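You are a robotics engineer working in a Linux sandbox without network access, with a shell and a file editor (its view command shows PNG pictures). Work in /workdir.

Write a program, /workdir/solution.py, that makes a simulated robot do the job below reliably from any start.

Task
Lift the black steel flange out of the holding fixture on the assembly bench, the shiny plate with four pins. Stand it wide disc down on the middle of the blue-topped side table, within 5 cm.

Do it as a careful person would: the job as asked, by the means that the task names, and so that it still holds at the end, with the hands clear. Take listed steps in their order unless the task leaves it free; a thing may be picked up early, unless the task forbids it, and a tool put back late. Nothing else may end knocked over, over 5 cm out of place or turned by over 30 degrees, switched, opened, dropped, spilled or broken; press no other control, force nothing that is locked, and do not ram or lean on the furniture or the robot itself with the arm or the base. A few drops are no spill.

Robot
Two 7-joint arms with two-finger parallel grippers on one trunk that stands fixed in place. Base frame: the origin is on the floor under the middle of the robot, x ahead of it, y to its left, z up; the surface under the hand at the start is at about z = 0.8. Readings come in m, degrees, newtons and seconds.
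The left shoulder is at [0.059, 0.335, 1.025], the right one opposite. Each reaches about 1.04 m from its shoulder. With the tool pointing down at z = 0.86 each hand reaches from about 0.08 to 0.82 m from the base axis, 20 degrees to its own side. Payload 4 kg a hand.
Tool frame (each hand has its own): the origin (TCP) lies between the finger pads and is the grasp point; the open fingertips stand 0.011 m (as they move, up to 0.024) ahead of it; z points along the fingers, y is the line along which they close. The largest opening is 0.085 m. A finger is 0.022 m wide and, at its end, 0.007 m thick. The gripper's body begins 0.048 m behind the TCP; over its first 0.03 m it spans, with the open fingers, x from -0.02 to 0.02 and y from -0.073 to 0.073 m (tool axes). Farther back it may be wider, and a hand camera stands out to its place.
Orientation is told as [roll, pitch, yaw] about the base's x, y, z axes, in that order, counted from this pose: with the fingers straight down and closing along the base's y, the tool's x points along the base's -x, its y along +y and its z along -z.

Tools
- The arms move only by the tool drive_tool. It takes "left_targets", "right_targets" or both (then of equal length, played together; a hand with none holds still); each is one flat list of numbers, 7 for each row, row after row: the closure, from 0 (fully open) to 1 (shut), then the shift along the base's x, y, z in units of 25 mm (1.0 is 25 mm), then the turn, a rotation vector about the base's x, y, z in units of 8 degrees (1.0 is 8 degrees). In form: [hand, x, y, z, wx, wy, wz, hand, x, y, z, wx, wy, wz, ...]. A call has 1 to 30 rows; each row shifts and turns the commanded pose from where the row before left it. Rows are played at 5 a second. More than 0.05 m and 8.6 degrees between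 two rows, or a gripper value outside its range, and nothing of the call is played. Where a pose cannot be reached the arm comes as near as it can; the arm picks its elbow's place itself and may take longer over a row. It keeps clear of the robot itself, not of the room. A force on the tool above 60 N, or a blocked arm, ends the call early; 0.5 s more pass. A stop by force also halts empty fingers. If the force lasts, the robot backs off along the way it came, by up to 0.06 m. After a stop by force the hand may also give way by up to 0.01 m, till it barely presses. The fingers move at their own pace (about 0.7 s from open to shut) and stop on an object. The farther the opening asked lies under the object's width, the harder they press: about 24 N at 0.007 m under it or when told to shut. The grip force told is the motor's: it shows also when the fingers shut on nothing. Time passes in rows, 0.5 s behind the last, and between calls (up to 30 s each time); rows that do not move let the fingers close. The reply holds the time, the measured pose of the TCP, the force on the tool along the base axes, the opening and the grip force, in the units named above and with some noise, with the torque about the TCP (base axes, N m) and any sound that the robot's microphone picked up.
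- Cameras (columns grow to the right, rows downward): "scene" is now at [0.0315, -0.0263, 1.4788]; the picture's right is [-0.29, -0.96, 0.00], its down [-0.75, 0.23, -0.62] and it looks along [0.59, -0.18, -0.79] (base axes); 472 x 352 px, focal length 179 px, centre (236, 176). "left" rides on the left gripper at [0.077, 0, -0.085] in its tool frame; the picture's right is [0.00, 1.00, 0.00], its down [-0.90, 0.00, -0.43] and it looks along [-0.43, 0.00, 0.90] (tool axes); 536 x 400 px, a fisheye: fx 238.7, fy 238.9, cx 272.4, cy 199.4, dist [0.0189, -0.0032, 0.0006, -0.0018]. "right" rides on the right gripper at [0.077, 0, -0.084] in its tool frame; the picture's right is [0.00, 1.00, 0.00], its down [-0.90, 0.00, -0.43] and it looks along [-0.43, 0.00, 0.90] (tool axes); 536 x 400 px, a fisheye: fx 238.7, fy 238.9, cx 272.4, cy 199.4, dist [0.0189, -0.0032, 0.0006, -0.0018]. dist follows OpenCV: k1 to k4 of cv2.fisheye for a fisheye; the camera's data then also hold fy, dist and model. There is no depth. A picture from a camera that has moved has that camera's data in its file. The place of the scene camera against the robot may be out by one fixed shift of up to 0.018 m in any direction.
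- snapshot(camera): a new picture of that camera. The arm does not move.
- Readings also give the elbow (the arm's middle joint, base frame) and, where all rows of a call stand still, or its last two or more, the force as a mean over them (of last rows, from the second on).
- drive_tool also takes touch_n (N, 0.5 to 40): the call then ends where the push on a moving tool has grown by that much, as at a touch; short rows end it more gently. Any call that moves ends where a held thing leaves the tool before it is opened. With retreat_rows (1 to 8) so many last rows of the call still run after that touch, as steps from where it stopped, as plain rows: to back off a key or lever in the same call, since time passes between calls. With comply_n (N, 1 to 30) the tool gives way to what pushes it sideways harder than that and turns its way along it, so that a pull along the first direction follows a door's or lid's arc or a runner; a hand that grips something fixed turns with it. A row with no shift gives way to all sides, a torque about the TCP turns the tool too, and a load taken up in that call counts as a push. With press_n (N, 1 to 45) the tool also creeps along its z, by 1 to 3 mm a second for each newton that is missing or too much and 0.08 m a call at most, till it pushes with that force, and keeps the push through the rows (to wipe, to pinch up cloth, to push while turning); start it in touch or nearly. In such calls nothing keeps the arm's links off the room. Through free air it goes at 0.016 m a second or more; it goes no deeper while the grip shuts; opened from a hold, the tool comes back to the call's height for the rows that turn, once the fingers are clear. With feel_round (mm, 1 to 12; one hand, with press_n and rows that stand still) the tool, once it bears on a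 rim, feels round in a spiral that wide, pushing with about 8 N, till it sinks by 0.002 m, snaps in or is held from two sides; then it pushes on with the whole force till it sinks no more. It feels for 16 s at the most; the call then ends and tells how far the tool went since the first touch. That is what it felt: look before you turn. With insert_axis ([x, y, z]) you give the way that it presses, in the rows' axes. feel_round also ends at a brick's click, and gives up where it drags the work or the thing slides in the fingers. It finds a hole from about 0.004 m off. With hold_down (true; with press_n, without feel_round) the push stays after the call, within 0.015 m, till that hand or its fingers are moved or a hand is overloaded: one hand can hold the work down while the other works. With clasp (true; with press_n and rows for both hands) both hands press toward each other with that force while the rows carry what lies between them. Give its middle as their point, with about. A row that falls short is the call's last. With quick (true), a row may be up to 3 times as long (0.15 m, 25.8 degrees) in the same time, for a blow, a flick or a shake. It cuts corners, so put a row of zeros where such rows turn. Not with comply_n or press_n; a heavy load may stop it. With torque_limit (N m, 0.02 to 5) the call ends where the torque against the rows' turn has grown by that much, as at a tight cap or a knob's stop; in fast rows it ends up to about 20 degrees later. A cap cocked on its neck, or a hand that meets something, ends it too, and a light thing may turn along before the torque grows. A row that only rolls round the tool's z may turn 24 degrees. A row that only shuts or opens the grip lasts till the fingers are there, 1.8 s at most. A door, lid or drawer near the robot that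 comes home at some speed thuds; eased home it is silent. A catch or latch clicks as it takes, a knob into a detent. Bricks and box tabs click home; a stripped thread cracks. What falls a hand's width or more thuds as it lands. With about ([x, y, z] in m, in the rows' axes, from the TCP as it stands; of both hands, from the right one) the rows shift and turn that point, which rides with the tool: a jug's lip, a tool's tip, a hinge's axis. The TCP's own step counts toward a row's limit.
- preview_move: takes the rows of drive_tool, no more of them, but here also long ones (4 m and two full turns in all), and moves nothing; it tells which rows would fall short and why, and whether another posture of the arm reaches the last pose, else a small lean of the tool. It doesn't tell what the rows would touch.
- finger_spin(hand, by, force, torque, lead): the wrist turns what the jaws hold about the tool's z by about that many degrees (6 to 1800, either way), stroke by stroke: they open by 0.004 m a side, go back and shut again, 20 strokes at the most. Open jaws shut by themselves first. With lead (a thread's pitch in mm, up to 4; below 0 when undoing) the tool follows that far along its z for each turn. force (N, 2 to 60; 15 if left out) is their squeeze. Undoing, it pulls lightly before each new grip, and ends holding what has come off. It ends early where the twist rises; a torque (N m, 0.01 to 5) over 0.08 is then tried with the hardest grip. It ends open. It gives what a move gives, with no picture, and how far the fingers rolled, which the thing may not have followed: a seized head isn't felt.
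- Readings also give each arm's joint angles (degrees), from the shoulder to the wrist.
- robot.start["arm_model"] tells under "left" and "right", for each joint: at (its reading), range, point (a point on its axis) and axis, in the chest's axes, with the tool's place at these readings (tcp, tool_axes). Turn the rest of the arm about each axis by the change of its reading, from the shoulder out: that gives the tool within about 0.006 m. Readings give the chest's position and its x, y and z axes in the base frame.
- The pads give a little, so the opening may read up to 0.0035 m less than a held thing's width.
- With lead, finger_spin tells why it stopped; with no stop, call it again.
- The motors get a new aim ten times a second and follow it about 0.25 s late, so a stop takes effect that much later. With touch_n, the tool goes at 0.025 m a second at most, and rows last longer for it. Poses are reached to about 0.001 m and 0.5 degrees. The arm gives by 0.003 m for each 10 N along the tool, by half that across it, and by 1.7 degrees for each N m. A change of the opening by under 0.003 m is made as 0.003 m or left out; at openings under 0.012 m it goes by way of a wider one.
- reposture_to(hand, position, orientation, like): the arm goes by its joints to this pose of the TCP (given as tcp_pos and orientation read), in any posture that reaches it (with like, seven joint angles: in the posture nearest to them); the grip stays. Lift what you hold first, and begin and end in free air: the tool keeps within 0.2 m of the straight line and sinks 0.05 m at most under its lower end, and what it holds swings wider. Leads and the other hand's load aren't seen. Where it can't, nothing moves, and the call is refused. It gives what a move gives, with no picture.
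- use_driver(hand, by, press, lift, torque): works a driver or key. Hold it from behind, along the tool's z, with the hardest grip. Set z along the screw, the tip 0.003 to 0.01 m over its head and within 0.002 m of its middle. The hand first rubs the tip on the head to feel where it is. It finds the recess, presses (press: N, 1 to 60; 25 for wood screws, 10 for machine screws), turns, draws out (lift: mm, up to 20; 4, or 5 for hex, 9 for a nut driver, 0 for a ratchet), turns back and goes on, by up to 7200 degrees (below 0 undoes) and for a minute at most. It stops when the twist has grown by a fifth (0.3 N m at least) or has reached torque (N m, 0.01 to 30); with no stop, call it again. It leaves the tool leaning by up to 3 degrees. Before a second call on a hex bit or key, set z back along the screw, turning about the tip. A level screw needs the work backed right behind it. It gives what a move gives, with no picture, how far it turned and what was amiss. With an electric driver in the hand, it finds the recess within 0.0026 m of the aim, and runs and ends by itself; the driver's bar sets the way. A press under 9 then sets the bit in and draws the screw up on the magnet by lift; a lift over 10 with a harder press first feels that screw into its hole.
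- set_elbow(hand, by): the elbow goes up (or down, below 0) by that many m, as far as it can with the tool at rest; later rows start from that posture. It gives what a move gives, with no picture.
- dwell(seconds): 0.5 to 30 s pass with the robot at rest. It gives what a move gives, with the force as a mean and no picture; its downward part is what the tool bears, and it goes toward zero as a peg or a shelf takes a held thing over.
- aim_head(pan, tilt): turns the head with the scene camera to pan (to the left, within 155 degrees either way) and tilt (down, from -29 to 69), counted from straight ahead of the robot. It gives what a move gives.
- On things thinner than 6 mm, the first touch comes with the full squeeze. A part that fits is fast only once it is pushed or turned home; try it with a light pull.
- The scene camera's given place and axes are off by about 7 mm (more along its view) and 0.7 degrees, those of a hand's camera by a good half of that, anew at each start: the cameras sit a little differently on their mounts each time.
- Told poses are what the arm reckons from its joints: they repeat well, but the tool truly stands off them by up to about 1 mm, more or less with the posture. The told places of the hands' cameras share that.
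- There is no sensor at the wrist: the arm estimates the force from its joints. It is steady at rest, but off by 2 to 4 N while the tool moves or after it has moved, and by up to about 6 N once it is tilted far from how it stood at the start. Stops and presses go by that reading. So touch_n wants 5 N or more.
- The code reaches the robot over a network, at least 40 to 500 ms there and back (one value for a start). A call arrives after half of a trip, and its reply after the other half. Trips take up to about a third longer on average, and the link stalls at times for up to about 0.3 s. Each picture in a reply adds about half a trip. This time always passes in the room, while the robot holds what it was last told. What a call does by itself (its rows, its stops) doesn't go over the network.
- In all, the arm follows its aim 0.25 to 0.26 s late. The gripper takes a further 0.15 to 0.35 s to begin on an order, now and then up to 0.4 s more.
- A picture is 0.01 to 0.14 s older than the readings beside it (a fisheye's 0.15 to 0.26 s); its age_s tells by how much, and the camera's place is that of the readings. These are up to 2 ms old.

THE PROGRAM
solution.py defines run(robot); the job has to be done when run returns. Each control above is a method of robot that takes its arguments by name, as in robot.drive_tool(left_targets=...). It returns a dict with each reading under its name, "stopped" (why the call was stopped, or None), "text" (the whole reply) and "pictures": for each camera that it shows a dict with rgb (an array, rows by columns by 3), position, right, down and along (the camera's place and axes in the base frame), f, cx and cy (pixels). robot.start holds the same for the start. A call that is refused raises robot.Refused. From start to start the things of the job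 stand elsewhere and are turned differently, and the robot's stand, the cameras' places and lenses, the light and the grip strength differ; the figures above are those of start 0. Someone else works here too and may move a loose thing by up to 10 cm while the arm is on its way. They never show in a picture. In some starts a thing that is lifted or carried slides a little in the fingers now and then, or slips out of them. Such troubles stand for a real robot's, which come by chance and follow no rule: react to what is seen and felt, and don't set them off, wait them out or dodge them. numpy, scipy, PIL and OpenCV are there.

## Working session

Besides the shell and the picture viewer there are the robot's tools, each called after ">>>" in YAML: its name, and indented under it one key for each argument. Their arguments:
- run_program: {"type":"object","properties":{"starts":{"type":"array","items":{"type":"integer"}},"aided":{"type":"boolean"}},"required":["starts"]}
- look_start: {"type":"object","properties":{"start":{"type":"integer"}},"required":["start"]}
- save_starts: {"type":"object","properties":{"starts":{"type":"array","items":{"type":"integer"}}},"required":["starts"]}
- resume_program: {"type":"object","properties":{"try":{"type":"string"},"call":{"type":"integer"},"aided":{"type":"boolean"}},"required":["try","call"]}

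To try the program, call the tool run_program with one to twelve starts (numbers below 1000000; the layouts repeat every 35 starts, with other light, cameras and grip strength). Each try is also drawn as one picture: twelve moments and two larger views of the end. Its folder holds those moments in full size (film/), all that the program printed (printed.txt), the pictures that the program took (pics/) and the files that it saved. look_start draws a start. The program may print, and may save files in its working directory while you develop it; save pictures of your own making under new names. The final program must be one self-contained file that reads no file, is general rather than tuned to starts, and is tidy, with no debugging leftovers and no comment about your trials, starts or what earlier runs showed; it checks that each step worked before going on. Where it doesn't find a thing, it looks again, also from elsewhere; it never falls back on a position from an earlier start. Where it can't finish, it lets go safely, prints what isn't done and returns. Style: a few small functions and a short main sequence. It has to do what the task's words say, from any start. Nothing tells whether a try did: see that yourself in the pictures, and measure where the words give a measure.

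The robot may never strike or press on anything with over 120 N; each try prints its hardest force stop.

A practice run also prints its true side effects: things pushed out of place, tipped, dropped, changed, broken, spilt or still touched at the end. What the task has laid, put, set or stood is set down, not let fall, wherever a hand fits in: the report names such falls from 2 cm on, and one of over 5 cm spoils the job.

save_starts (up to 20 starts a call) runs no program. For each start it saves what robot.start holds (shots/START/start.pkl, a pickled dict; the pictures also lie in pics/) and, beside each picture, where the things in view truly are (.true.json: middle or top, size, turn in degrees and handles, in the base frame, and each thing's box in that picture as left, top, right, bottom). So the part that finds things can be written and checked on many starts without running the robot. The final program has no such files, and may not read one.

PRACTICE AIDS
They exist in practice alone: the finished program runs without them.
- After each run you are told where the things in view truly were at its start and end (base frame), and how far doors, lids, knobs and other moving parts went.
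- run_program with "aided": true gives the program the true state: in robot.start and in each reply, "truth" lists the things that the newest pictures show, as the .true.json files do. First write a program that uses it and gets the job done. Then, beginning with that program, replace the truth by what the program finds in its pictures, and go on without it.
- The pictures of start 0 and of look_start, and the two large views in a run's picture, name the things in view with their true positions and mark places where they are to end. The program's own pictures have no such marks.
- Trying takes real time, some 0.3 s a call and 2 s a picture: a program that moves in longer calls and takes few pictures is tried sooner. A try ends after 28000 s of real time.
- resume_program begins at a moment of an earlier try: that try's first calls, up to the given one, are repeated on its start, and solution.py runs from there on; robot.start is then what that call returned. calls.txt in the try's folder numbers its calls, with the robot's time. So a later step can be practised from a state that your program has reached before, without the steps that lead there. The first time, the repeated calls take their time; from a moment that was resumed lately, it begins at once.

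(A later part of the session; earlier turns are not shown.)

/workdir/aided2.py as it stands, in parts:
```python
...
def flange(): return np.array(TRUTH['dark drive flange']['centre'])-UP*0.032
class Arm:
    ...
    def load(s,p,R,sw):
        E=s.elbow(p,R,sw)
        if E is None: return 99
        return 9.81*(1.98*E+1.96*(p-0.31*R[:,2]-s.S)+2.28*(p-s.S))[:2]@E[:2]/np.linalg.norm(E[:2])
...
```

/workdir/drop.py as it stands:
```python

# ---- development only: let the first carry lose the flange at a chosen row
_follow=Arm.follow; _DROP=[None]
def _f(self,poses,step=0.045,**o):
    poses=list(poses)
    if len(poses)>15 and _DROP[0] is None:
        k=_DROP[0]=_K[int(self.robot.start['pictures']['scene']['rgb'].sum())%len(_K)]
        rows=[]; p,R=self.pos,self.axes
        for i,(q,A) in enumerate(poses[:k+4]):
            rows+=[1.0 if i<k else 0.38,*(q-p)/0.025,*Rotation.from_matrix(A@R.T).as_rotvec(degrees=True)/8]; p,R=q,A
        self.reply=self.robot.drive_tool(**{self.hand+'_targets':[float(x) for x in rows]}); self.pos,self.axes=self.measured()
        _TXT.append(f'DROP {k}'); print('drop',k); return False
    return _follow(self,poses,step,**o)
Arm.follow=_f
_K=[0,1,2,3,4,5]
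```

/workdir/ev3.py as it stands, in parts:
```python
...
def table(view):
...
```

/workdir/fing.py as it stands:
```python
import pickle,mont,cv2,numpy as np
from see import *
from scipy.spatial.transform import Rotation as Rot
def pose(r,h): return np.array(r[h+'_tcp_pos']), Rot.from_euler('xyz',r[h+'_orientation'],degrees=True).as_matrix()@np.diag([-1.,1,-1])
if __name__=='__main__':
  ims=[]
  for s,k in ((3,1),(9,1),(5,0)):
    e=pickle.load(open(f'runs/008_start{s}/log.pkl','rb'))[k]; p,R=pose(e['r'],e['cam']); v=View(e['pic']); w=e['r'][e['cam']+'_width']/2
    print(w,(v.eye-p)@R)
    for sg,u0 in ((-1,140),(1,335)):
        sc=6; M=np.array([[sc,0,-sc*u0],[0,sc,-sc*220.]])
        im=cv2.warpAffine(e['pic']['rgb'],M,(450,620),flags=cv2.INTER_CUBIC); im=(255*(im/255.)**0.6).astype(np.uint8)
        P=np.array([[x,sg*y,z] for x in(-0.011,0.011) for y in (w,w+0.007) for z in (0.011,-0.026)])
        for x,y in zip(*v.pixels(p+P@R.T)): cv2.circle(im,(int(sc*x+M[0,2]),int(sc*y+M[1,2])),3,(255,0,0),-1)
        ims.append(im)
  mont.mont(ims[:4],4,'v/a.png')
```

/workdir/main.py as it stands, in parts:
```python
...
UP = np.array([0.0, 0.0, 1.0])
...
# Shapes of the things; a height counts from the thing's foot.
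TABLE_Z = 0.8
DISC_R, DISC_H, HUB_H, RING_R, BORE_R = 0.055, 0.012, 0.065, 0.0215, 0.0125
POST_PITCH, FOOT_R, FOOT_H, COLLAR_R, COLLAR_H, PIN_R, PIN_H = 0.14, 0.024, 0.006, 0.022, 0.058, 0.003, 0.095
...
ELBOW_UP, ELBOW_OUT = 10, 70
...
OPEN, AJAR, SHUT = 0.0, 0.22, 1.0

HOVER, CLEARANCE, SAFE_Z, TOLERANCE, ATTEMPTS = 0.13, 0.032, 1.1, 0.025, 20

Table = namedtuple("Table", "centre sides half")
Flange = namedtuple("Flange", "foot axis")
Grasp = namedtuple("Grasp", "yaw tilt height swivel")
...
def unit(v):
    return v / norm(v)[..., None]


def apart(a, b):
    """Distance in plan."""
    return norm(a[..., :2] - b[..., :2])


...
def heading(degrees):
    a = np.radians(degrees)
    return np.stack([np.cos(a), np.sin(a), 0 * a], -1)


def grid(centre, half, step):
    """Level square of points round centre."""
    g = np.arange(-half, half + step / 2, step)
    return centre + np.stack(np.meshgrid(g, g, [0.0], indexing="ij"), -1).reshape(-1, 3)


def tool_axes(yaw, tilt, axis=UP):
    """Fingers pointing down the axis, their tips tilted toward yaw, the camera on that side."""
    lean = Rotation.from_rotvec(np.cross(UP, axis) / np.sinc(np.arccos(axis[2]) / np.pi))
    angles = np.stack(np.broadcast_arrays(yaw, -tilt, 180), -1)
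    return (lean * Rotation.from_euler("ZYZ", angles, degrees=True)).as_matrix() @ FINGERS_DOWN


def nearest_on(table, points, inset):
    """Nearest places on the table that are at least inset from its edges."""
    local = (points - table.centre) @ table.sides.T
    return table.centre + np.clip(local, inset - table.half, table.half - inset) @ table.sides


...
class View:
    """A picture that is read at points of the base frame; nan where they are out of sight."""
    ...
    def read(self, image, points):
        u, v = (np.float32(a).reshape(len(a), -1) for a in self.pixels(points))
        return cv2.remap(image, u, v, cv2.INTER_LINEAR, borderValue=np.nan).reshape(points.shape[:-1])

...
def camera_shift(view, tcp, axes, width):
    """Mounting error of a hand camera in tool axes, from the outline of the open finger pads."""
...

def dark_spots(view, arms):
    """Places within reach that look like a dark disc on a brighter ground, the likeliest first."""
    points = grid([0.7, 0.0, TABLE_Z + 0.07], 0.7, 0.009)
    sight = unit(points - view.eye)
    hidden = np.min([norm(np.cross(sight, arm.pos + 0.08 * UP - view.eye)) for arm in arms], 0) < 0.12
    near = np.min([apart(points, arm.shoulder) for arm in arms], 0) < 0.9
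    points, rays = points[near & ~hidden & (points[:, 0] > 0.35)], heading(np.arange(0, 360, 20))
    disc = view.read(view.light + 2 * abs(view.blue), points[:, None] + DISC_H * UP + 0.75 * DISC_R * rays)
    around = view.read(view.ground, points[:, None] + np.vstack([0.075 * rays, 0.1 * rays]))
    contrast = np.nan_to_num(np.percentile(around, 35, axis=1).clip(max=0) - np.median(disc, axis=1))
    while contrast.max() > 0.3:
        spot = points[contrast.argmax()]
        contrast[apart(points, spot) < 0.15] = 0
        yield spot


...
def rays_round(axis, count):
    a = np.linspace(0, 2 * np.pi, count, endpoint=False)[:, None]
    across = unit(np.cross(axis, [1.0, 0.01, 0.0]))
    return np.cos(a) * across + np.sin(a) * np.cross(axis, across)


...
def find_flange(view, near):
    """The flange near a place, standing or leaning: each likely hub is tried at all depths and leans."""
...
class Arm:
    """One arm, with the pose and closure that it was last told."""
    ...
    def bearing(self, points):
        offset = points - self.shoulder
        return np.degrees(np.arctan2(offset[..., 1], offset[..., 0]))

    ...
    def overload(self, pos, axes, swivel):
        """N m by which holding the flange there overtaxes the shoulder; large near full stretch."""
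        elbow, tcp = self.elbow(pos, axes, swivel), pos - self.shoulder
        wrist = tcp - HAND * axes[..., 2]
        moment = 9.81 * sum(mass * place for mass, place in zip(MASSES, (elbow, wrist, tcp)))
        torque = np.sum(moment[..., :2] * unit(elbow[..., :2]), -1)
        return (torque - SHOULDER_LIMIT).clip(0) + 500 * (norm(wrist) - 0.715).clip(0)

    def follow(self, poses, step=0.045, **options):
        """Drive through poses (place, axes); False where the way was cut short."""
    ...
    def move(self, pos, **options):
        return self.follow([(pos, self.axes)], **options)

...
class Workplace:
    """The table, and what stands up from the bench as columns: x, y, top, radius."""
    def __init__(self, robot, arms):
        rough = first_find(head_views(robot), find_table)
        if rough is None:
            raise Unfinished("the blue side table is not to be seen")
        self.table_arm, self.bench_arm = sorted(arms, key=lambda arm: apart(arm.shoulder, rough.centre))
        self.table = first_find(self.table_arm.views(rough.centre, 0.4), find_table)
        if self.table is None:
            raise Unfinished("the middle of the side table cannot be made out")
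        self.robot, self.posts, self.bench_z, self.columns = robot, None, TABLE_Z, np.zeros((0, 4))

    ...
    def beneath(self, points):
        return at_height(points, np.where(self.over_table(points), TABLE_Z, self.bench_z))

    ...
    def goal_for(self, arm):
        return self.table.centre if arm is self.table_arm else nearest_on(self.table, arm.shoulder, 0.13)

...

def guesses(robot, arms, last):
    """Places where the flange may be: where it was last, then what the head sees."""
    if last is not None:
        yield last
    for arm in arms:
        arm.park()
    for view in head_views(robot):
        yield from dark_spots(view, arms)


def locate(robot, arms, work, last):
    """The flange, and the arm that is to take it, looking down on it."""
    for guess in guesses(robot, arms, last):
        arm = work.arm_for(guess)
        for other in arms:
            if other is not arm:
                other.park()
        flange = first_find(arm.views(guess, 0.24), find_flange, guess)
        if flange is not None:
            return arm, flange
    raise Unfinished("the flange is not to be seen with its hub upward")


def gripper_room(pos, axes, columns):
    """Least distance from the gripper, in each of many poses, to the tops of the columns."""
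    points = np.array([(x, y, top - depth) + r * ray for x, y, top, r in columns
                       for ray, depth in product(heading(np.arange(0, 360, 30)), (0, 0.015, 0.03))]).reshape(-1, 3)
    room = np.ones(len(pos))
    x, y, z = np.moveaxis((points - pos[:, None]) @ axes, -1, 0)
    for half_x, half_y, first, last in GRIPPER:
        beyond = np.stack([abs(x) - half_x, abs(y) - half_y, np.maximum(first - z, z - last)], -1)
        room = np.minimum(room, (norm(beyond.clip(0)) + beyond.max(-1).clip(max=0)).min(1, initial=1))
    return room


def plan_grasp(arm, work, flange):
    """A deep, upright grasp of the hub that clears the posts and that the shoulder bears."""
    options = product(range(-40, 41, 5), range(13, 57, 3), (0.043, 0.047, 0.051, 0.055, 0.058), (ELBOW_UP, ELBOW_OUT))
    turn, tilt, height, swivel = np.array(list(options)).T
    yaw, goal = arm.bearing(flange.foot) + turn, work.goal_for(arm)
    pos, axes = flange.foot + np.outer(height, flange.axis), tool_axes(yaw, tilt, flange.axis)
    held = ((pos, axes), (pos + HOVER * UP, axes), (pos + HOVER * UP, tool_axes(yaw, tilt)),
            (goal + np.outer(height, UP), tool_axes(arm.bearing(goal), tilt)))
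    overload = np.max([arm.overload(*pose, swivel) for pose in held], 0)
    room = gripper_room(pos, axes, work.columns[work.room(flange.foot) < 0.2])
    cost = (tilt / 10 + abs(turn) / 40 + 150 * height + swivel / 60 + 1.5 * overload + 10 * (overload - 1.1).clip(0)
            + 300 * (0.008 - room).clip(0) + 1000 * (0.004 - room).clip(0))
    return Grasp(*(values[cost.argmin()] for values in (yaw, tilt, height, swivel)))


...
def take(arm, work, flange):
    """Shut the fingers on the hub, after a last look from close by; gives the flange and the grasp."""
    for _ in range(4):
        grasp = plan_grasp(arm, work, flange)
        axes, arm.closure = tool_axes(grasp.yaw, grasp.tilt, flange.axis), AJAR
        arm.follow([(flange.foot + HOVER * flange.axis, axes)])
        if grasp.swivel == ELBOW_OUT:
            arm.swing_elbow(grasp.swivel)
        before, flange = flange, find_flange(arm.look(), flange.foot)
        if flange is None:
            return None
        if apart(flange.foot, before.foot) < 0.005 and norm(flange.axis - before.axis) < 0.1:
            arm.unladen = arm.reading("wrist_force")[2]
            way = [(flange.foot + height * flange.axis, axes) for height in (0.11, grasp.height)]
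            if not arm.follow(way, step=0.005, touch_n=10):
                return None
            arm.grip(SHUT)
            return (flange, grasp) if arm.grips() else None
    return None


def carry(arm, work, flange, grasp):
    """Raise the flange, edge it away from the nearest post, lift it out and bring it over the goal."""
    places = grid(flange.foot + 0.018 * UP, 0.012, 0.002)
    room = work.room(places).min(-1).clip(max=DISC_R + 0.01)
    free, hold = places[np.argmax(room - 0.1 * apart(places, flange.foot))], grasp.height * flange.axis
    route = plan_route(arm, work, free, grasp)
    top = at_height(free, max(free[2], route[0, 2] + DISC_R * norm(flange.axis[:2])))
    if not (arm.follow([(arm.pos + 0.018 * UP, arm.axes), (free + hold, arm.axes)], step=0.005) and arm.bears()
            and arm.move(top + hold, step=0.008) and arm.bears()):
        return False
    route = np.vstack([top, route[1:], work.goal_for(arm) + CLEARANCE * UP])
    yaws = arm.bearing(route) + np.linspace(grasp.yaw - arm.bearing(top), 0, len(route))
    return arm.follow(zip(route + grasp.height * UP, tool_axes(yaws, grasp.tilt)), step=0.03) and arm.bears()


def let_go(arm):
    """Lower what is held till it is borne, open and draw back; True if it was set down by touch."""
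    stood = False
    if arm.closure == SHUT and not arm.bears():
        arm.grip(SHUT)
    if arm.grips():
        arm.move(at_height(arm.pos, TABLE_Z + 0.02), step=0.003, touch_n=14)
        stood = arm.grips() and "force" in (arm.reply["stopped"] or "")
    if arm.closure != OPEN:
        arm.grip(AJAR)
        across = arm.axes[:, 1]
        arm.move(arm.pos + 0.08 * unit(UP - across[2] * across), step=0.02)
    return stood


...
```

View /workdir/v/a.png

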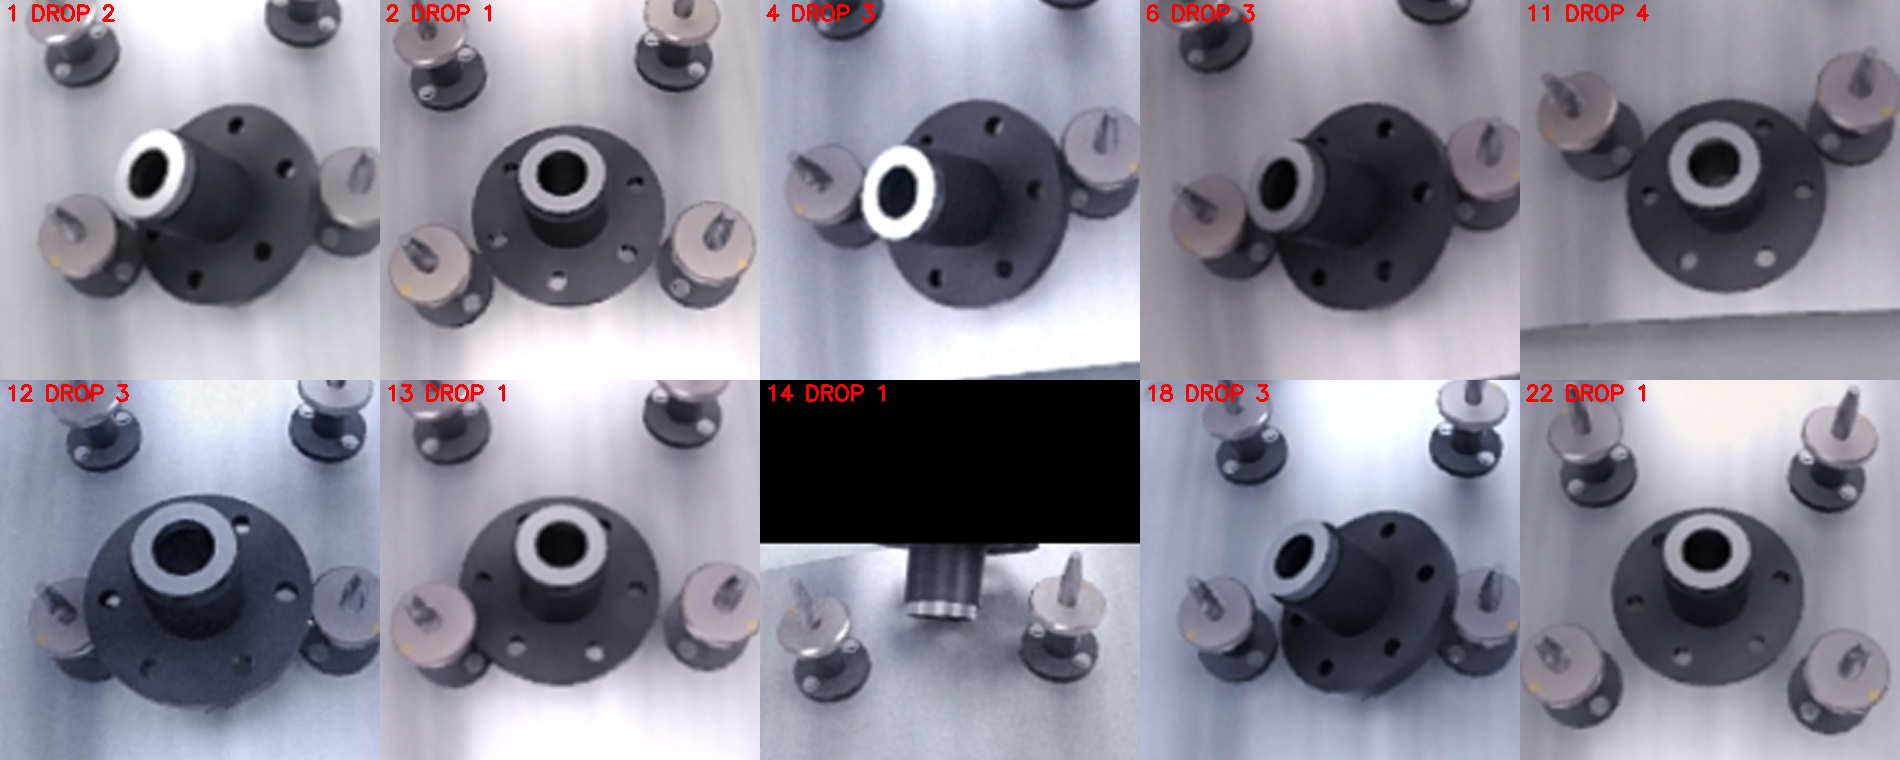

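```bash
cd /workdir && cat > t4.py <<'EOF'
import pickle,glob,types,time,re
import main
from main import *
from fing import pose
np.set_printoptions(precision=3,suppress=True,linewidth=170)
out={}
for s,n in((1,6),(4,6),(6,6),(18,6),(13,6),(12,6),(2,6)):
    d=f'runs/010_start{s}'; L=pickle.load(open(d+'/log.pkl','rb')); T=open(d+'/log.txt').read().split('\n')
    posts=np.array(eval([l for l in T if l.startswith('find_posts')][0].split('s ',2)[2]))
    e=L[n]; h=e['cam']; tcp,R=pose(e['r'],h); sh=camera_shift(View(e['pic']),tcp,R,e['r'][h+'_width'])
    c=np.array(e['truth']['dark drive flange']['centre'])
    f=find_flange(View(e['pic'],R@sh),np.r_[c[:2],0.87]); tb=np.array(e['truth']['side table']['top'])
    out[s]=(f.foot,f.axis,posts,tb); print(s,f,posts[:,:2].ravel())
pickle.dump(out,open('lean.pkl','wb'))
EOF
python t4.py; grep -n "" runs/010_start1/log.txt | sed -n 38,75p | cut -c1-260
```

```text
1 Flange(foot=array([0.742, 0.245, 0.896]), axis=array([0.044, 0.499, 0.866])) [0.88  0.317 0.74  0.318 0.739 0.178 0.879 0.177]
4 Flange(foot=array([0.72 , 0.297, 0.896]), axis=array([-0.098,  0.458,  0.883])) [0.876 0.37  0.736 0.369 0.737 0.229 0.876 0.23 ]
6 Flange(foot=array([0.727, 0.246, 0.896]), axis=array([0.018, 0.507, 0.862])) [0.876 0.319 0.736 0.32  0.736 0.18  0.876 0.179]
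18 Flange(foot=array([0.794, 0.339, 0.897]), axis=array([0.08 , 0.528, 0.846])) [0.925 0.418 0.785 0.419 0.784 0.279 0.924 0.278]
13 Flange(foot=array([0.762, 0.312, 0.874]), axis=array([ 0.029, -0.08 ,  0.996])) [0.878 0.372 0.738 0.372 0.738 0.232 0.878 0.232]
12 Flange(foot=array([0.737, 0.352, 0.924]), axis=array([0., 0., 1.])) [0.876 0.418 0.736 0.419 0.736 0.279 0.876 0.279]
2 Flange(foot=array([0.772, 0.3  , 0.87 ]), axis=array([0., 0., 1.])) [0.876 0.37  0.736 0.371 0.736 0.231 0.875 0.23 ]
38:  drive l t48.1 n1 [0.6988, 0.2271, 1.0432] F[1.3, -0.9, -1.5] w0.0663 g0.2 e[0.36, 0.48, 1.28] j[-25, 53, -85, 75, 73, 76, -46]   T[0.747, 0.261, 0.926] 31
39:  drive l t49.6 n5 [0.6986, 0.2277, 1.1228] F[1.0, 1.2, -0.8] w0.0663 g0.0 e[0.35, 0.46, 1.3] j[-22, 49, -88, 62, 69, 84, -38]   T[0.747, 0.261, 0.926] 31
40:let_go 0.0s False
41:  drive l t51.4 n4 [0.594, 0.2448, 1.1126] F[-0.6, 0.7, -0.2] w0.085 g0.1 e[0.29, 0.51, 1.33] j[-36, 45, -97, 80, 61, 85, -42]   T[0.747, 0.261, 0.926] 31
42:  snap 6 left T[0.747, 0.261, 0.926] 31
43:best_fit 0.1s q=0.71
44:camera_shift 0.1s [-0.0037, 0.0003, 0.0007]
45:best_fit 0.3s q=0.31
46:best_fit 0.3s q=0.48
47:find_flange 0.7s Flange([0.7421, 0.2446, 0.8958], [0.042, 0.4972, 0.8666])
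48:  snap 7 scene T[0.747, 0.261, 0.926] 31
49:find_brush 0.1s 7 [[0.86, -0.0], [0.94, 0.0]]
50:find_brush 0.0s 0 []
51:plan_grasp 0.8s Grasp(32.468, 37.000, 0.043, 10.000)
52:  drive l t55.5 n8 [0.7487, 0.3101, 1.0087] F[1.6, 0.3, -1.7] w0.0663 g0.1 e[0.35, 0.53, 1.25] j[-33, 58, -82, 69, 68, 68, -77]   T[0.747, 0.261, 0.926] 31
53:  snap 8 left T[0.747, 0.261, 0.926] 31
54:best_fit 0.3s q=0.35
55:best_fit 0.3s q=0.35
56:find_flange 0.6s Flange([0.7386, 0.2627, 0.8949], [0.1697, 0.251, 0.953])
57:plan_grasp 0.6s Grasp(23.925, 49.000, 0.058, 10.000)
58:  drive l t58.8 n4 [0.7602, 0.2952, 1.0178] F[1.8, -0.7, 0.4] w0.0663 g0.0 e[0.36, 0.48, 1.28] j[-24, 53, -74, 74, 80, 68, -78]   T[0.747, 0.261, 0.926] 31
59:  snap 9 left T[0.747, 0.261, 0.926] 31
60:best_fit 0.3s q=0.40
61:best_fit 0.4s q=0.40
62:find_flange 0.8s Flange([0.7421, 0.2667, 0.8806], [0.1031, 0.1359, 0.9853])
63:plan_grasp 0.7s Grasp(4.288, 34.000, 0.043, 10.000)
64:  drive l t61.7 n4 [0.7551, 0.2848, 1.0099] F[0.6, -0.7, -0.3] w0.0663 g0.0 e[0.37, 0.51, 1.25] j[-28, 59, -82, 68, 73, 70, -47]   T[0.747, 0.261, 0.926] 31
65:  snap 10 left T[0.747, 0.261, 0.926] 31
66:best_fit 0.3s q=0.38
67:best_fit 0.3s q=0.38
68:find_flange 0.6s Flange([0.7399, 0.2654, 0.8798], [0.1061, 0.1444, 0.9838])
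69:  drive l t65.4 n19 [0.7521, 0.2784, 0.9702] F[5.2, -0.4, -1.8] w0.0659 g0.2 e[0.37, 0.51, 1.24] j[-28, 60, -79, 73, 74, 65, -51] stopped in row 12 (left hand): the force on the tool changed by as much as was a  T[0.747, 0.261, 0.926] 31
70:  drive l t66.1 n1 [0.7522, 0.2786, 0.9706] F[6.4, -0.5, -0.4] w0.0659 g0.1 e[0.37, 0.51, 1.24] j[-29, 60, -79, 73, 74, 65, -51]   T[0.747, 0.261, 0.926] 31
71:  drive l t67.7 n5 [0.749, 0.2891, 1.0496] F[0.3, -0.3, -1.2] w0.0663 g0.1 e[0.36, 0.5, 1.27] j[-28, 55, -83, 64, 69, 74, -44]   T[0.747, 0.261, 0.926] 31
72:let_go 0.0s False
73:  drive l t70.0 n5 [0.6321, 0.2966, 1.1132] F[0.7, -0.3, -2.0] w0.085 g0.0 e[0.28, 0.52, 1.33] j[-38, 45, -92, 76, 61, 82, -39]   T[0.747, 0.261, 0.926] 31
74:  snap 11 left T[0.747, 0.261, 0.926] 31
75:best_fit 0.1s q=0.71
```

```bash
cd /workdir && cat > t5.py <<'EOF'
import pickle,types,time
from main import *
np.set_printoptions(precision=3,suppress=True,linewidth=170)
st=pickle.load(open('shots/1/start.pkl','rb')); rb=types.SimpleNamespace(start=st); arms=[Arm(rb,'left'),Arm(rb,'right')]
for s,(foot,axis,P,tb) in pickle.load(open('lean.pkl','rb')).items():
    w=Workplace.__new__(Workplace); w.table=Table(tb,heading([0,90]),np.array([.33,.28])); w.bench_z=0.87
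    w.table_arm,w.bench_arm=sorted(arms,key=lambda a:apart(a.shoulder,w.table.centre)); arm=w.bench_arm
    w.columns=np.array([(x,y,0.87+h,r) for h,r in((COLLAR_H,COLLAR_R),(PIN_H,PIN_R)) for x,y,_ in P])
    options = product(range(-90, 91, 10), range(13, 57, 6), (0.043, 0.051, 0.058), (ELBOW_UP, ELBOW_OUT))
    turn, tilt, height, swivel = np.array(list(options)).T
    yaw, goal = arm.bearing(foot) + turn, w.goal_for(arm)
    pos, axes = foot + np.outer(height, axis), tool_axes(yaw, tilt, axis)
    held = ((pos, axes), (pos + HOVER * UP, axes), (pos + HOVER * UP, tool_axes(yaw, tilt)),
            (goal + np.outer(height, UP), tool_axes(arm.bearing(goal), tilt)))
    ov = np.array([arm.overload(*pose, swivel) for pose in held]); overload=ov.max(0)
    y=axes[...,1]; up=unit(UP-y[:,2:]*y)
    for name,way in(('up',up),('back',-axes[...,2])):
        room = np.min([gripper_room(pos+d*way, axes, w.columns) for d in (0,0.015,0.03,0.05)],0)
        cost = (tilt / 10 + abs(turn) / 40 + 150 * height + swivel / 60 + 1.5 * overload + 10 * (overload - 1.1).clip(0)
            + 300 * (0.008 - room).clip(0) + 1000 * (0.004 - room).clip(0))
        for k in np.argsort(cost)[:2]: print(s,name,turn[k],tilt[k],height[k],swivel[k],'room %.1f'%(1000*room[k]),ov[:,k],'cost %.1f'%cost[k])
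EOF
python t5.py
```

```text
1 up 60.0 31.0 0.043 10.0 room 6.8 [0.244 0.101 0.622 0.678] cost 12.6
1 up 60.0 37.0 0.043 10.0 room 5.3 [0.    0.    0.221 0.021] cost 13.0
1 back 60.0 31.0 0.043 10.0 room 6.8 [0.244 0.101 0.622 0.678] cost 12.6
1 back 60.0 37.0 0.043 10.0 room 5.4 [0.    0.    0.221 0.021] cost 12.9
4 up 40.0 19.0 0.043 10.0 room 13.6 [0.    0.    0.    0.107] cost 9.7
4 up 30.0 13.0 0.043 70.0 room 7.9 [0. 0. 0. 0.] cost 9.7
4 back 30.0 19.0 0.043 10.0 room 8.5 [0.    0.    0.    0.107] cost 9.4
4 back 30.0 13.0 0.043 70.0 room 8.2 [0. 0. 0. 0.] cost 9.7
6 up 50.0 25.0 0.043 70.0 room 9.5 [0. 0. 0. 0.] cost 11.4
6 up 60.0 37.0 0.043 10.0 room 11.7 [0.    0.    0.    0.021] cost 11.8
6 back 50.0 25.0 0.043 70.0 room 9.5 [0. 0. 0. 0.] cost 11.4
6 back 50.0 37.0 0.043 10.0 room 7.8 [0.    0.    0.    0.021] cost 11.7
18 up 40.0 49.0 0.043 10.0 room 0.6 [0.806 0.334 0.173 0.   ] cost 19.3
18 up 40.0 49.0 0.043 70.0 room 0.6 [0.    0.    0.235 0.   ] cost 19.5
18 back 40.0 43.0 0.043 70.0 room 2.1 [0.    0.34  0.737 0.   ] cost 17.7
18 back 40.0 49.0 0.043 10.0 room 1.4 [0.806 0.334 0.173 0.   ] cost 18.3
13 up -20.0 25.0 0.043 10.0 room 5.0 [0.331 0.    0.    0.   ] cost 11.0
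13 up -30.0 25.0 0.043 10.0 room 5.9 [0.613 0.318 0.    0.   ] cost 11.4
13 back -20.0 25.0 0.043 10.0 room 5.0 [0.331 0.    0.    0.   ] cost 11.0
13 back -20.0 25.0 0.051 10.0 room 7.6 [0.303 0.    0.    0.   ] cost 11.4
12 up 0.0 19.0 0.043 10.0 room 15.2 [0. 0. 0. 0.] cost 8.5
12 up -10.0 19.0 0.043 10.0 room 15.4 [0. 0. 0. 0.] cost 8.8
12 back 0.0 19.0 0.043 10.0 room 15.2 [0. 0. 0. 0.] cost 8.5
12 back -10.0 19.0 0.043 10.0 room 15.4 [0. 0. 0. 0.] cost 8.8
2 up -10.0 25.0 0.043 10.0 room 4.9 [0.387 0.    0.    0.   ] cost 10.9
2 up -10.0 25.0 0.043 70.0 room 4.9 [0. 0. 0. 0.] cost 11.3
2 back -10.0 25.0 0.043 10.0 room 4.9 [0.387 0.    0.    0.   ] cost 10.9
2 back -10.0 25.0 0.043 70.0 room 4.9 [0. 0. 0. 0.] cost 11.3
```

```bash
cd /workdir && cp main.py main_v1.py && python - <<'EOF'
s=open('main.py').read()
def rep(a,b):
    global s
    assert s.count(a)==1,(s.count(a),a)
    s=s.replace(a,b)
rep('''TABLE_Z = 0.8
''','''TABLE_Z, ROUGH_BENCH_Z = 0.8, 0.87
''')
rep('''def nearest_on(table''','''def way_out(axes):
    """The steepest way in which open fingers slide off what lies between them."""
    across = axes[..., 1]
    return unit(UP - across[..., 2:] * across)


def nearest_on(table''')
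rep('''def dark_spots(view, arms):
    """Places within reach that look like a dark disc on a brighter ground, the likeliest first."""
    points = grid([0.7, 0.0, TABLE_Z + 0.07], 0.7, 0.009)
''','''def dark_spots(view, points, arms):
    """Those points within reach that look like a dark disc on a brighter ground, the likeliest first."""
''')
rep('''self.robot, self.posts, self.bench_z, self.columns = robot, None, TABLE_Z, np.zeros((0, 4))''',
    '''self.robot, self.posts, self.bench_z, self.columns = robot, None, ROUGH_BENCH_Z, np.zeros((0, 4))''')
rep('''def guesses(robot, arms, last):''','''def guesses(robot, arms, work, last):''')
rep('''dark_spots(view, arms)

''','''dark_spots(view, work.beneath(grid([0.7, 0.0, 0.0], 0.7, 0.009)), arms)

''')
rep('''in guesses(robot, arms, last):''','''in guesses(robot, arms, work, last):''')
rep('''    options = product(range(-40, 41, 5), range(13, 57, 3), (0.043, 0.047, 0.051, 0.055, 0.058), (ELBOW_UP, ELBOW_OUT))
    turn, tilt, height, swivel = np.array(list(options)).T
    yaw, goal = arm.bearing(flange.foot) + turn, work.goal_for(arm)
''','''    options = product(range(-70, 71, 5), range(13, 57, 3), (0.043, 0.047, 0.051, 0.055, 0.058))
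    turn, tilt, height = np.array(list(options)).T
    yaw, goal, swivels = arm.bearing(flange.foot) + turn, work.goal_for(arm), np.array([[ELBOW_UP], [ELBOW_OUT]])
''')
rep('''    overload = np.max([arm.overload(*pose, swivel) for pose in held], 0)
    room = gripper_room(pos, axes, work.columns[work.room(flange.foot) < 0.2])
    cost = (tilt / 10 + abs(turn) / 40 + 150 * height + swivel / 60 + 1.5 * overload + 10 * (overload - 1.1).clip(0)
            + 300 * (0.008 - room).clip(0) + 1000 * (0.004 - room).clip(0))
    return Grasp(*(values[cost.argmin()] for values in (yaw, tilt, height, swivel)))
''','''    overload = np.max([arm.overload(*pose, swivels) for pose in held], 0)
    columns = work.columns[work.room(flange.foot) < 0.2]
    room = np.min([gripper_room(pos + back * way_out(axes), axes, columns) for back in (0, 0.015, 0.03, 0.045)], 0)
    cost = (tilt / 10 + abs(turn) / 40 + 150 * height + swivels / 60 + 1.5 * overload + 10 * (overload - 1.1).clip(0)
            + 300 * (0.008 - room).clip(0) + 1000 * (0.004 - room).clip(0))
    return Grasp(*(values.flat[cost.argmin()] for values in np.broadcast_arrays(yaw, tilt, height, swivels)))
''')
rep('''    points = np.array([(x, y, top - depth) + r * ray for x, y, top, r in columns
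                       for ray, depth in product(heading(np.arange(0, 360, 30)), (0, 0.015, 0.03))]).reshape(-1, 3)
''','''    points = np.array([(x, y, top) + r * ray for x, y, top, r in columns
                       for ray in heading(np.arange(0, 360, 30))]).reshape(-1, 3)
''')
rep('''        axes, arm.closure = tool_axes(grasp.yaw, grasp.tilt, flange.axis), AJAR
        arm.follow([(flange.foot + HOVER * flange.axis, axes)])
''','''        axes, arm.closure = tool_axes(grasp.yaw, grasp.tilt, flange.axis), AJAR
        arm.follow([(flange.foot + grasp.height * flange.axis + (HOVER - grasp.height) * way_out(axes), axes)])
''')
rep('''            way = [(flange.foot + height * flange.axis, axes) for height in (0.11, grasp.height)]
''','''            way = [(flange.foot + grasp.height * flange.axis + back * way_out(axes), axes) for back in (0.06, 0)]
''')
rep('''def carry(arm, work, flange, grasp):
    """Raise the flange, edge it away from the nearest post, lift it out and bring it over the goal."""
    places = grid(flange.foot + 0.018 * UP, 0.012, 0.002)
    room = work.room(places).min(-1).clip(max=DISC_R + 0.01)
    free, hold = places[np.argmax(room - 0.1 * apart(places, flange.foot))], grasp.height * flange.axis
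''','''def free_place(work, flange):
    """The nearest place, just above where it stands, from which the flange can rise past the posts."""
    places = grid(flange.foot + RAISE * UP, 0.05, 0.002)
    rim = np.vstack([DISC_R * rays_round(flange.axis, 32) + height * flange.axis for height in (0, DISC_H)])
    below = places[0, 2] + rim[:, 2] < work.columns[:, 2:3] + 0.008
    reach = np.where(below, unit(work.columns[:, :2] - places[:, None, :2]) @ rim[:, :2].T, -1).max(-1)
    room = (work.room(places) - reach).min(-1).clip(max=0.01)
    return places[np.argmax(room - 0.2 * apart(places, flange.foot))]


def carry(arm, work, flange, grasp):
    """Raise the flange, edge it away from the posts, lift it out and bring it over the goal."""
    free, hold = free_place(work, flange), grasp.height * flange.axis
''')
rep('''(arm.pos + 0.018 * UP, arm.axes)''','''(arm.pos + RAISE * UP, arm.axes)''')
rep('''HOVER, CLEARANCE, SAFE_Z, TOLERANCE, ATTEMPTS = 0.13, 0.032, 1.1, 0.025, 20''','''HOVER, RAISE, CLEARANCE, SAFE_Z, TOLERANCE, ATTEMPTS = 0.13, 0.018, 0.032, 1.1, 0.025, 20''')
rep('''        across = arm.axes[:, 1]
        arm.move(arm.pos + 0.08 * unit(UP - across[2] * across), step=0.02)
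''','''        arm.move(arm.pos + 0.08 * way_out(arm.axes), step=0.02)
''')
open('main.py','w').write(s)
EOF
cat > t6.py <<'EOF'
import pickle,types,time
from main import *
np.set_printoptions(precision=3,suppress=True,linewidth=170)
st=pickle.load(open('shots/1/start.pkl','rb')); rb=types.SimpleNamespace(start=st); arms=[Arm(rb,'left'),Arm(rb,'right')]
for s,(foot,axis,P,tb) in pickle.load(open('lean.pkl','rb')).items():
    w=Workplace.__new__(Workplace); w.table=Table(tb,heading([0,90]),np.array([.33,.28])); w.bench_z=0.87
    w.table_arm,w.bench_arm=sorted(arms,key=lambda a:apart(a.shoulder,w.table.centre)); arm=w.bench_arm
    w.columns=np.array([(x,y,0.87+h,r) for h,r in((COLLAR_H,COLLAR_R),(PIN_H,PIN_R)) for x,y,_ in P])
    f=Flange(foot,axis); t=time.time(); g=plan_grasp(arm,w,f); t=time.time()-t
    print(s,np.array(g),(free_place(w,f)-foot)*1000,round(t,1))
EOF
python t6.py; python t2.py; sed 's/from main import/from main_v1 import/' t2.py > t2o.py; python t2o.py
```

```text
1 [52.472 31.     0.043 10.   ] [ 2. -4. 18.] 0.6
4 [31.717 19.     0.043 10.   ] [-32.  -2.  18.] 0.5
6 [42.4   22.     0.043 70.   ] [ 8. -6. 18.] 0.5
18 [40.271 49.     0.043 10.   ] [-2. -2. 18.] 0.5
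13 [-21.907  28.      0.047  10.   ] [ 28. -10.  18.] 0.5
12 [ 1.426 16.     0.043 10.   ] [ 0. -2. 18.] 0.5
2 [-17.796  28.      0.047  10.   ] [16.  0. 18.] 0.5
0 [0.686 0.298] [-3.402 19.     0.043 10.   ] room 26.1 over 0.0 route over 0.0 pass 84
1 [0.79 0.25] [-11.63   28.      0.047  70.   ] room 7.6 over 0.0 route over 0.0 pass 59
2 [0.79 0.3 ] [-2.749 25.     0.043 70.   ] room 5.9 over 0.0 route over 0.2 pass 59
5 [ 0.581 -0.405] [-7.618 13.     0.043 10.   ] room 15.2 over 0.0 route over 0.0 pass 64
7 [0.809 0.285] [11.16  31.     0.047 70.   ] room 4.7 over 0.5 route over 0.0 pass 54
8 [0.84 0.35] [-13.816  40.      0.055  70.   ] room 8.9 over 0.0 route over 0.1 pass 59
9 [ 0.54  -0.567] [-25.847  13.      0.043  10.   ] room 19.4 over 0.0 route over 0.0 pass 65
10 [0.84 0.25] [-11.246  40.      0.051  70.   ] room 6.0 over 0.0 route over 0.2 pass 59
11 [0.79 0.35] [ 1.152 25.     0.043 70.   ] room 6.9 over 0.0 route over 0.1 pass 59
12 [0.799 0.369] [ 2.62  28.     0.043 70.   ] room 6.6 over 0.0 route over 0.1 pass 62
13 [0.802 0.302] [-7.567 28.     0.043 70.   ] room 11.8 over 0.0 route over 0.2 pass 60
22 [0.807 0.365] [ 2.364 31.     0.043 70.   ] room 11.8 over 0.0 route over 0.1 pass 63
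24 [0.84 0.3 ] [-12.516  40.      0.055  70.   ] room 8.2 over 0.0 route over 0.1 pass 59
26 [0.817 0.334] [-0.008 34.     0.043 70.   ] room 11.0 over 0.0 route over 0.0 pass 64
28 [0.815 0.309] [-1.903 34.     0.043 70.   ] room 15.5 over 0.0 route over 0.0 pass 65
0 [0.686 0.298] [-3.402 19.     0.043 10.   ] room 24.5 over 0.0 route over 0.0 pass 84
1 [0.79 0.25] [-11.63   28.      0.047  70.   ] room 7.6 over 0.0 route over 0.0 pass 59
2 [0.79 0.3 ] [-2.749 25.     0.043 70.   ] room 5.9 over 0.0 route over 0.2 pass 59
5 [ 0.581 -0.405] [-7.618 13.     0.043 10.   ] room 15.2 over 0.0 route over 0.0 pass 64
7 [0.809 0.285] [11.16  31.     0.047 70.   ] room 4.7 over 0.5 route over 0.0 pass 54
8 [0.84 0.35] [-13.816  40.      0.055  70.   ] room 8.9 over 0.0 route over 0.1 pass 59
9 [ 0.54  -0.567] [-25.847  13.      0.043  10.   ] room 19.4 over 0.0 route over 0.0 pass 65
10 [0.84 0.25] [-11.246  40.      0.051  70.   ] room 6.0 over 0.0 route over 0.2 pass 59
11 [0.79 0.35] [ 1.152 25.     0.043 70.   ] room 6.9 over 0.0 route over 0.1 pass 59
12 [0.799 0.369] [ 2.62  28.     0.043 70.   ] room 6.6 over 0.0 route over 0.1 pass 62
13 [0.802 0.302] [-7.567 28.     0.043 70.   ] room 11.8 over 0.0 route over 0.2 pass 60
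22 [0.807 0.365] [ 2.364 31.     0.043 70.   ] room 11.8 over 0.0 route over 0.1 pass 63
24 [0.84 0.3 ] [-12.516  40.      0.055  70.   ] room 8.2 over 0.0 route over 0.1 pass 59
26 [0.817 0.334] [-0.008 34.     0.043 70.   ] room 11.0 over 0.0 route over 0.0 pass 64
28 [0.815 0.309] [-1.903 34.     0.043 70.   ] room 15.5 over 0.0 route over 0.0 pass 65
```

```bash
cd /workdir && cat main.py dbg.py drop.py > solution.py
```

```text
(no output)
```

>>> run_program:
  starts: [1,4,6,18,12,15,16,17]
  aided: true

```text
start 1: the program ran to its end; ended at 124 s after 51 calls; force stops 0; side effects: none; picture: runs/011_start1/film.png
truly, at the start (base frame, m): dark drive flange middle [0.79, 0.25, 0.902], turned -90.0 degrees; side table top [0.66, -0.42, 0.8], turned -90.0 degrees
truly, at the end (base frame, m): dark drive flange middle [0.662, -0.415, 0.832], turned 157.0 degrees; side table top [0.66, -0.42, 0.8], turned -90.0 degrees
truly, parts that move: air valve turns from 0 (shut) to 90 (open) degrees: 0 at the start, 0 to 0 on the way, 0 at the end; check button slides from 0 (shut) to 4 (open) mm: -0 at the start, -0 to -0 on the way, -0 at the end
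drop 2
The flange stands on the middle of the side table.

start 4: the program ran to its end; ended at 152 s after 63 calls; force stops 0; side effects: none; picture: runs/011_start4/film.png
truly, at the start (base frame, m): dark drive flange middle [0.79, 0.3, 0.902], turned -90.0 degrees; side table top [0.66, -0.37, 0.8], turned -90.0 degrees
truly, at the end (base frame, m): dark drive flange middle [0.66, -0.37, 0.832], turned -177.0 degrees; side table top [0.66, -0.37, 0.8], turned -90.0 degrees
truly, parts that move: air valve turns from 0 (shut) to 90 (open) degrees: 0 at the start, 0 to 0 on the way, 0 at the end; check button slides from 0 (shut) to 4 (open) mm: -0 at the start, -0 to -0 on the way, -0 at the end
drop 3
The flange stands on the middle of the side table.

start 6: the program ran to its end; ended at 157 s after 72 calls; force stops 0; side effects: none; picture: runs/011_start6/film.png
truly, at the start (base frame, m): dark drive flange middle [0.79, 0.25, 0.902], turned -90.0 degrees; side table top [0.66, -0.42, 0.8], turned -90.0 degrees
truly, at the end (base frame, m): dark drive flange middle [0.665, -0.423, 0.832], turned -158.0 degrees; side table top [0.66, -0.42, 0.8], turned -90.0 degrees
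truly, parts that move: air valve turns from 0 (shut) to 90 (open) degrees: 0 at the start, 0 to 0 on the way, 0 at the end; check button slides from 0 (shut) to 4 (open) mm: -0 at the start, -0 to -0 on the way, -0 at the end
drop 3
The flange stands on the middle of the side table.

start 18: the program ran to its end; ended at 126 s after 53 calls; force stops 0; side effects: none; picture: runs/011_start18/film.png
truly, at the start (base frame, m): dark drive flange middle [0.84, 0.35, 0.902], turned -90.0 degrees; side table top [0.71, -0.32, 0.8], turned -90.0 degrees
truly, at the end (base frame, m): dark drive flange middle [0.707, -0.319, 0.832], turned -142.0 degrees; side table top [0.71, -0.32, 0.8], turned -90.0 degrees
truly, parts that move: air valve turns from 0 (shut) to 90 (open) degrees: 0 at the start, 0 to 0 on the way, 0 at the end; check button slides from 0 (shut) to 4 (open) mm: -0 at the start, -0 to -0 on the way, -0 at the end
drop 3
The flange stands on the middle of the side table.

start 12: the program ran to its end; ended at 143 s after 60 calls; force stops 0; side effects: none; picture: runs/011_start12/film.png
truly, at the start (base frame, m): dark drive flange middle [0.799, 0.369, 0.902], turned 90.0 degrees; side table top [0.66, -0.32, 0.8], turned -90.0 degrees
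truly, at the end (base frame, m): dark drive flange middle [0.661, -0.32, 0.832], turned 30.0 degrees; side table top [0.66, -0.32, 0.8], turned -90.0 degrees
truly, parts that move: air valve turns from 0 (shut) to 90 (open) degrees: 0 at the start, 0 to 0 on the way, 0 at the end; check button slides from 0 (shut) to 4 (open) mm: -0 at the start, -0 to -0 on the way, -0 at the end
drop 3
The flange stands on the middle of the side table.

start 15: the program ran to its end; ended at 146 s after 60 calls; force stops 0; side effects: none; picture: runs/011_start15/film.png
truly, at the start (base frame, m): dark drive flange middle [0.79, 0.3, 0.902], turned -90.0 degrees; side table top [0.66, -0.37, 0.8], turned -90.0 degrees
truly, at the end (base frame, m): dark drive flange middle [0.66, -0.37, 0.832], turned -168.0 degrees; side table top [0.66, -0.37, 0.8], turned -90.0 degrees
truly, parts that move: air valve turns from 0 (shut) to 90 (open) degrees: 0 at the start, 0 to 0 on the way, 0 at the end; check button slides from 0 (shut) to 4 (open) mm: -0 at the start, -0 to -0 on the way, -0 at the end
drop 4
The flange stands on the middle of the side table.

start 16: the program ran to its end; ended at 335 s after 226 calls; force stops 0; side effects: flange tipped; flange was dropped, not set down; dark drive flange was let fall 11 cm into its place; picture: runs/011_start16/film.png
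truly, at the start (base frame, m): dark drive flange middle [0.79, 0.35, 0.902], turned -90.0 degrees; side table top [0.66, -0.32, 0.8], turned -90.0 degrees
truly, at the end (base frame, m): dark drive flange middle [0.855, 0.353, 0.905], turned -62.0 degrees; side table top [0.66, -0.32, 0.8], turned -90.0 degrees; air valve middle [0.877, 0.655, 0.906], turned to 0.0 degrees (shut 0.0, open 90.0)
truly, parts that move: air valve turns from 0 (shut) to 90 (open) degrees: 0 at the start, 0 to 0 on the way, 0 at the end; check button slides from 0 (shut) to 4 (open) mm: -0 at the start, -0 to -0 on the way, -0 at the end
drop 1
Not done: the flange is not known to stand on the middle of the side table: the flange could not be kept in the fingers.

start 17: the program ran to its end; ended at 141 s after 60 calls; force stops 0; side effects: none; picture: runs/011_start17/film.png
truly, at the start (base frame, m): dark drive flange middle [0.79, 0.3, 0.902], turned -90.0 degrees; side table top [0.66, -0.37, 0.8], turned -90.0 degrees
truly, at the end (base frame, m): dark drive flange middle [0.664, -0.367, 0.832], turned -172.0 degrees; side table top [0.66, -0.37, 0.8], turned -90.0 degrees
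truly, parts that move: air valve turns from 0 (shut) to 90 (open) degrees: 0 at the start, 0 to 0 on the way, 0 at the end; check button slides from 0 (shut) to 4 (open) mm: -0 at the start, -0 to -0 on the way, -0 at the end
drop 4
The flange stands on the middle of the side table.
```

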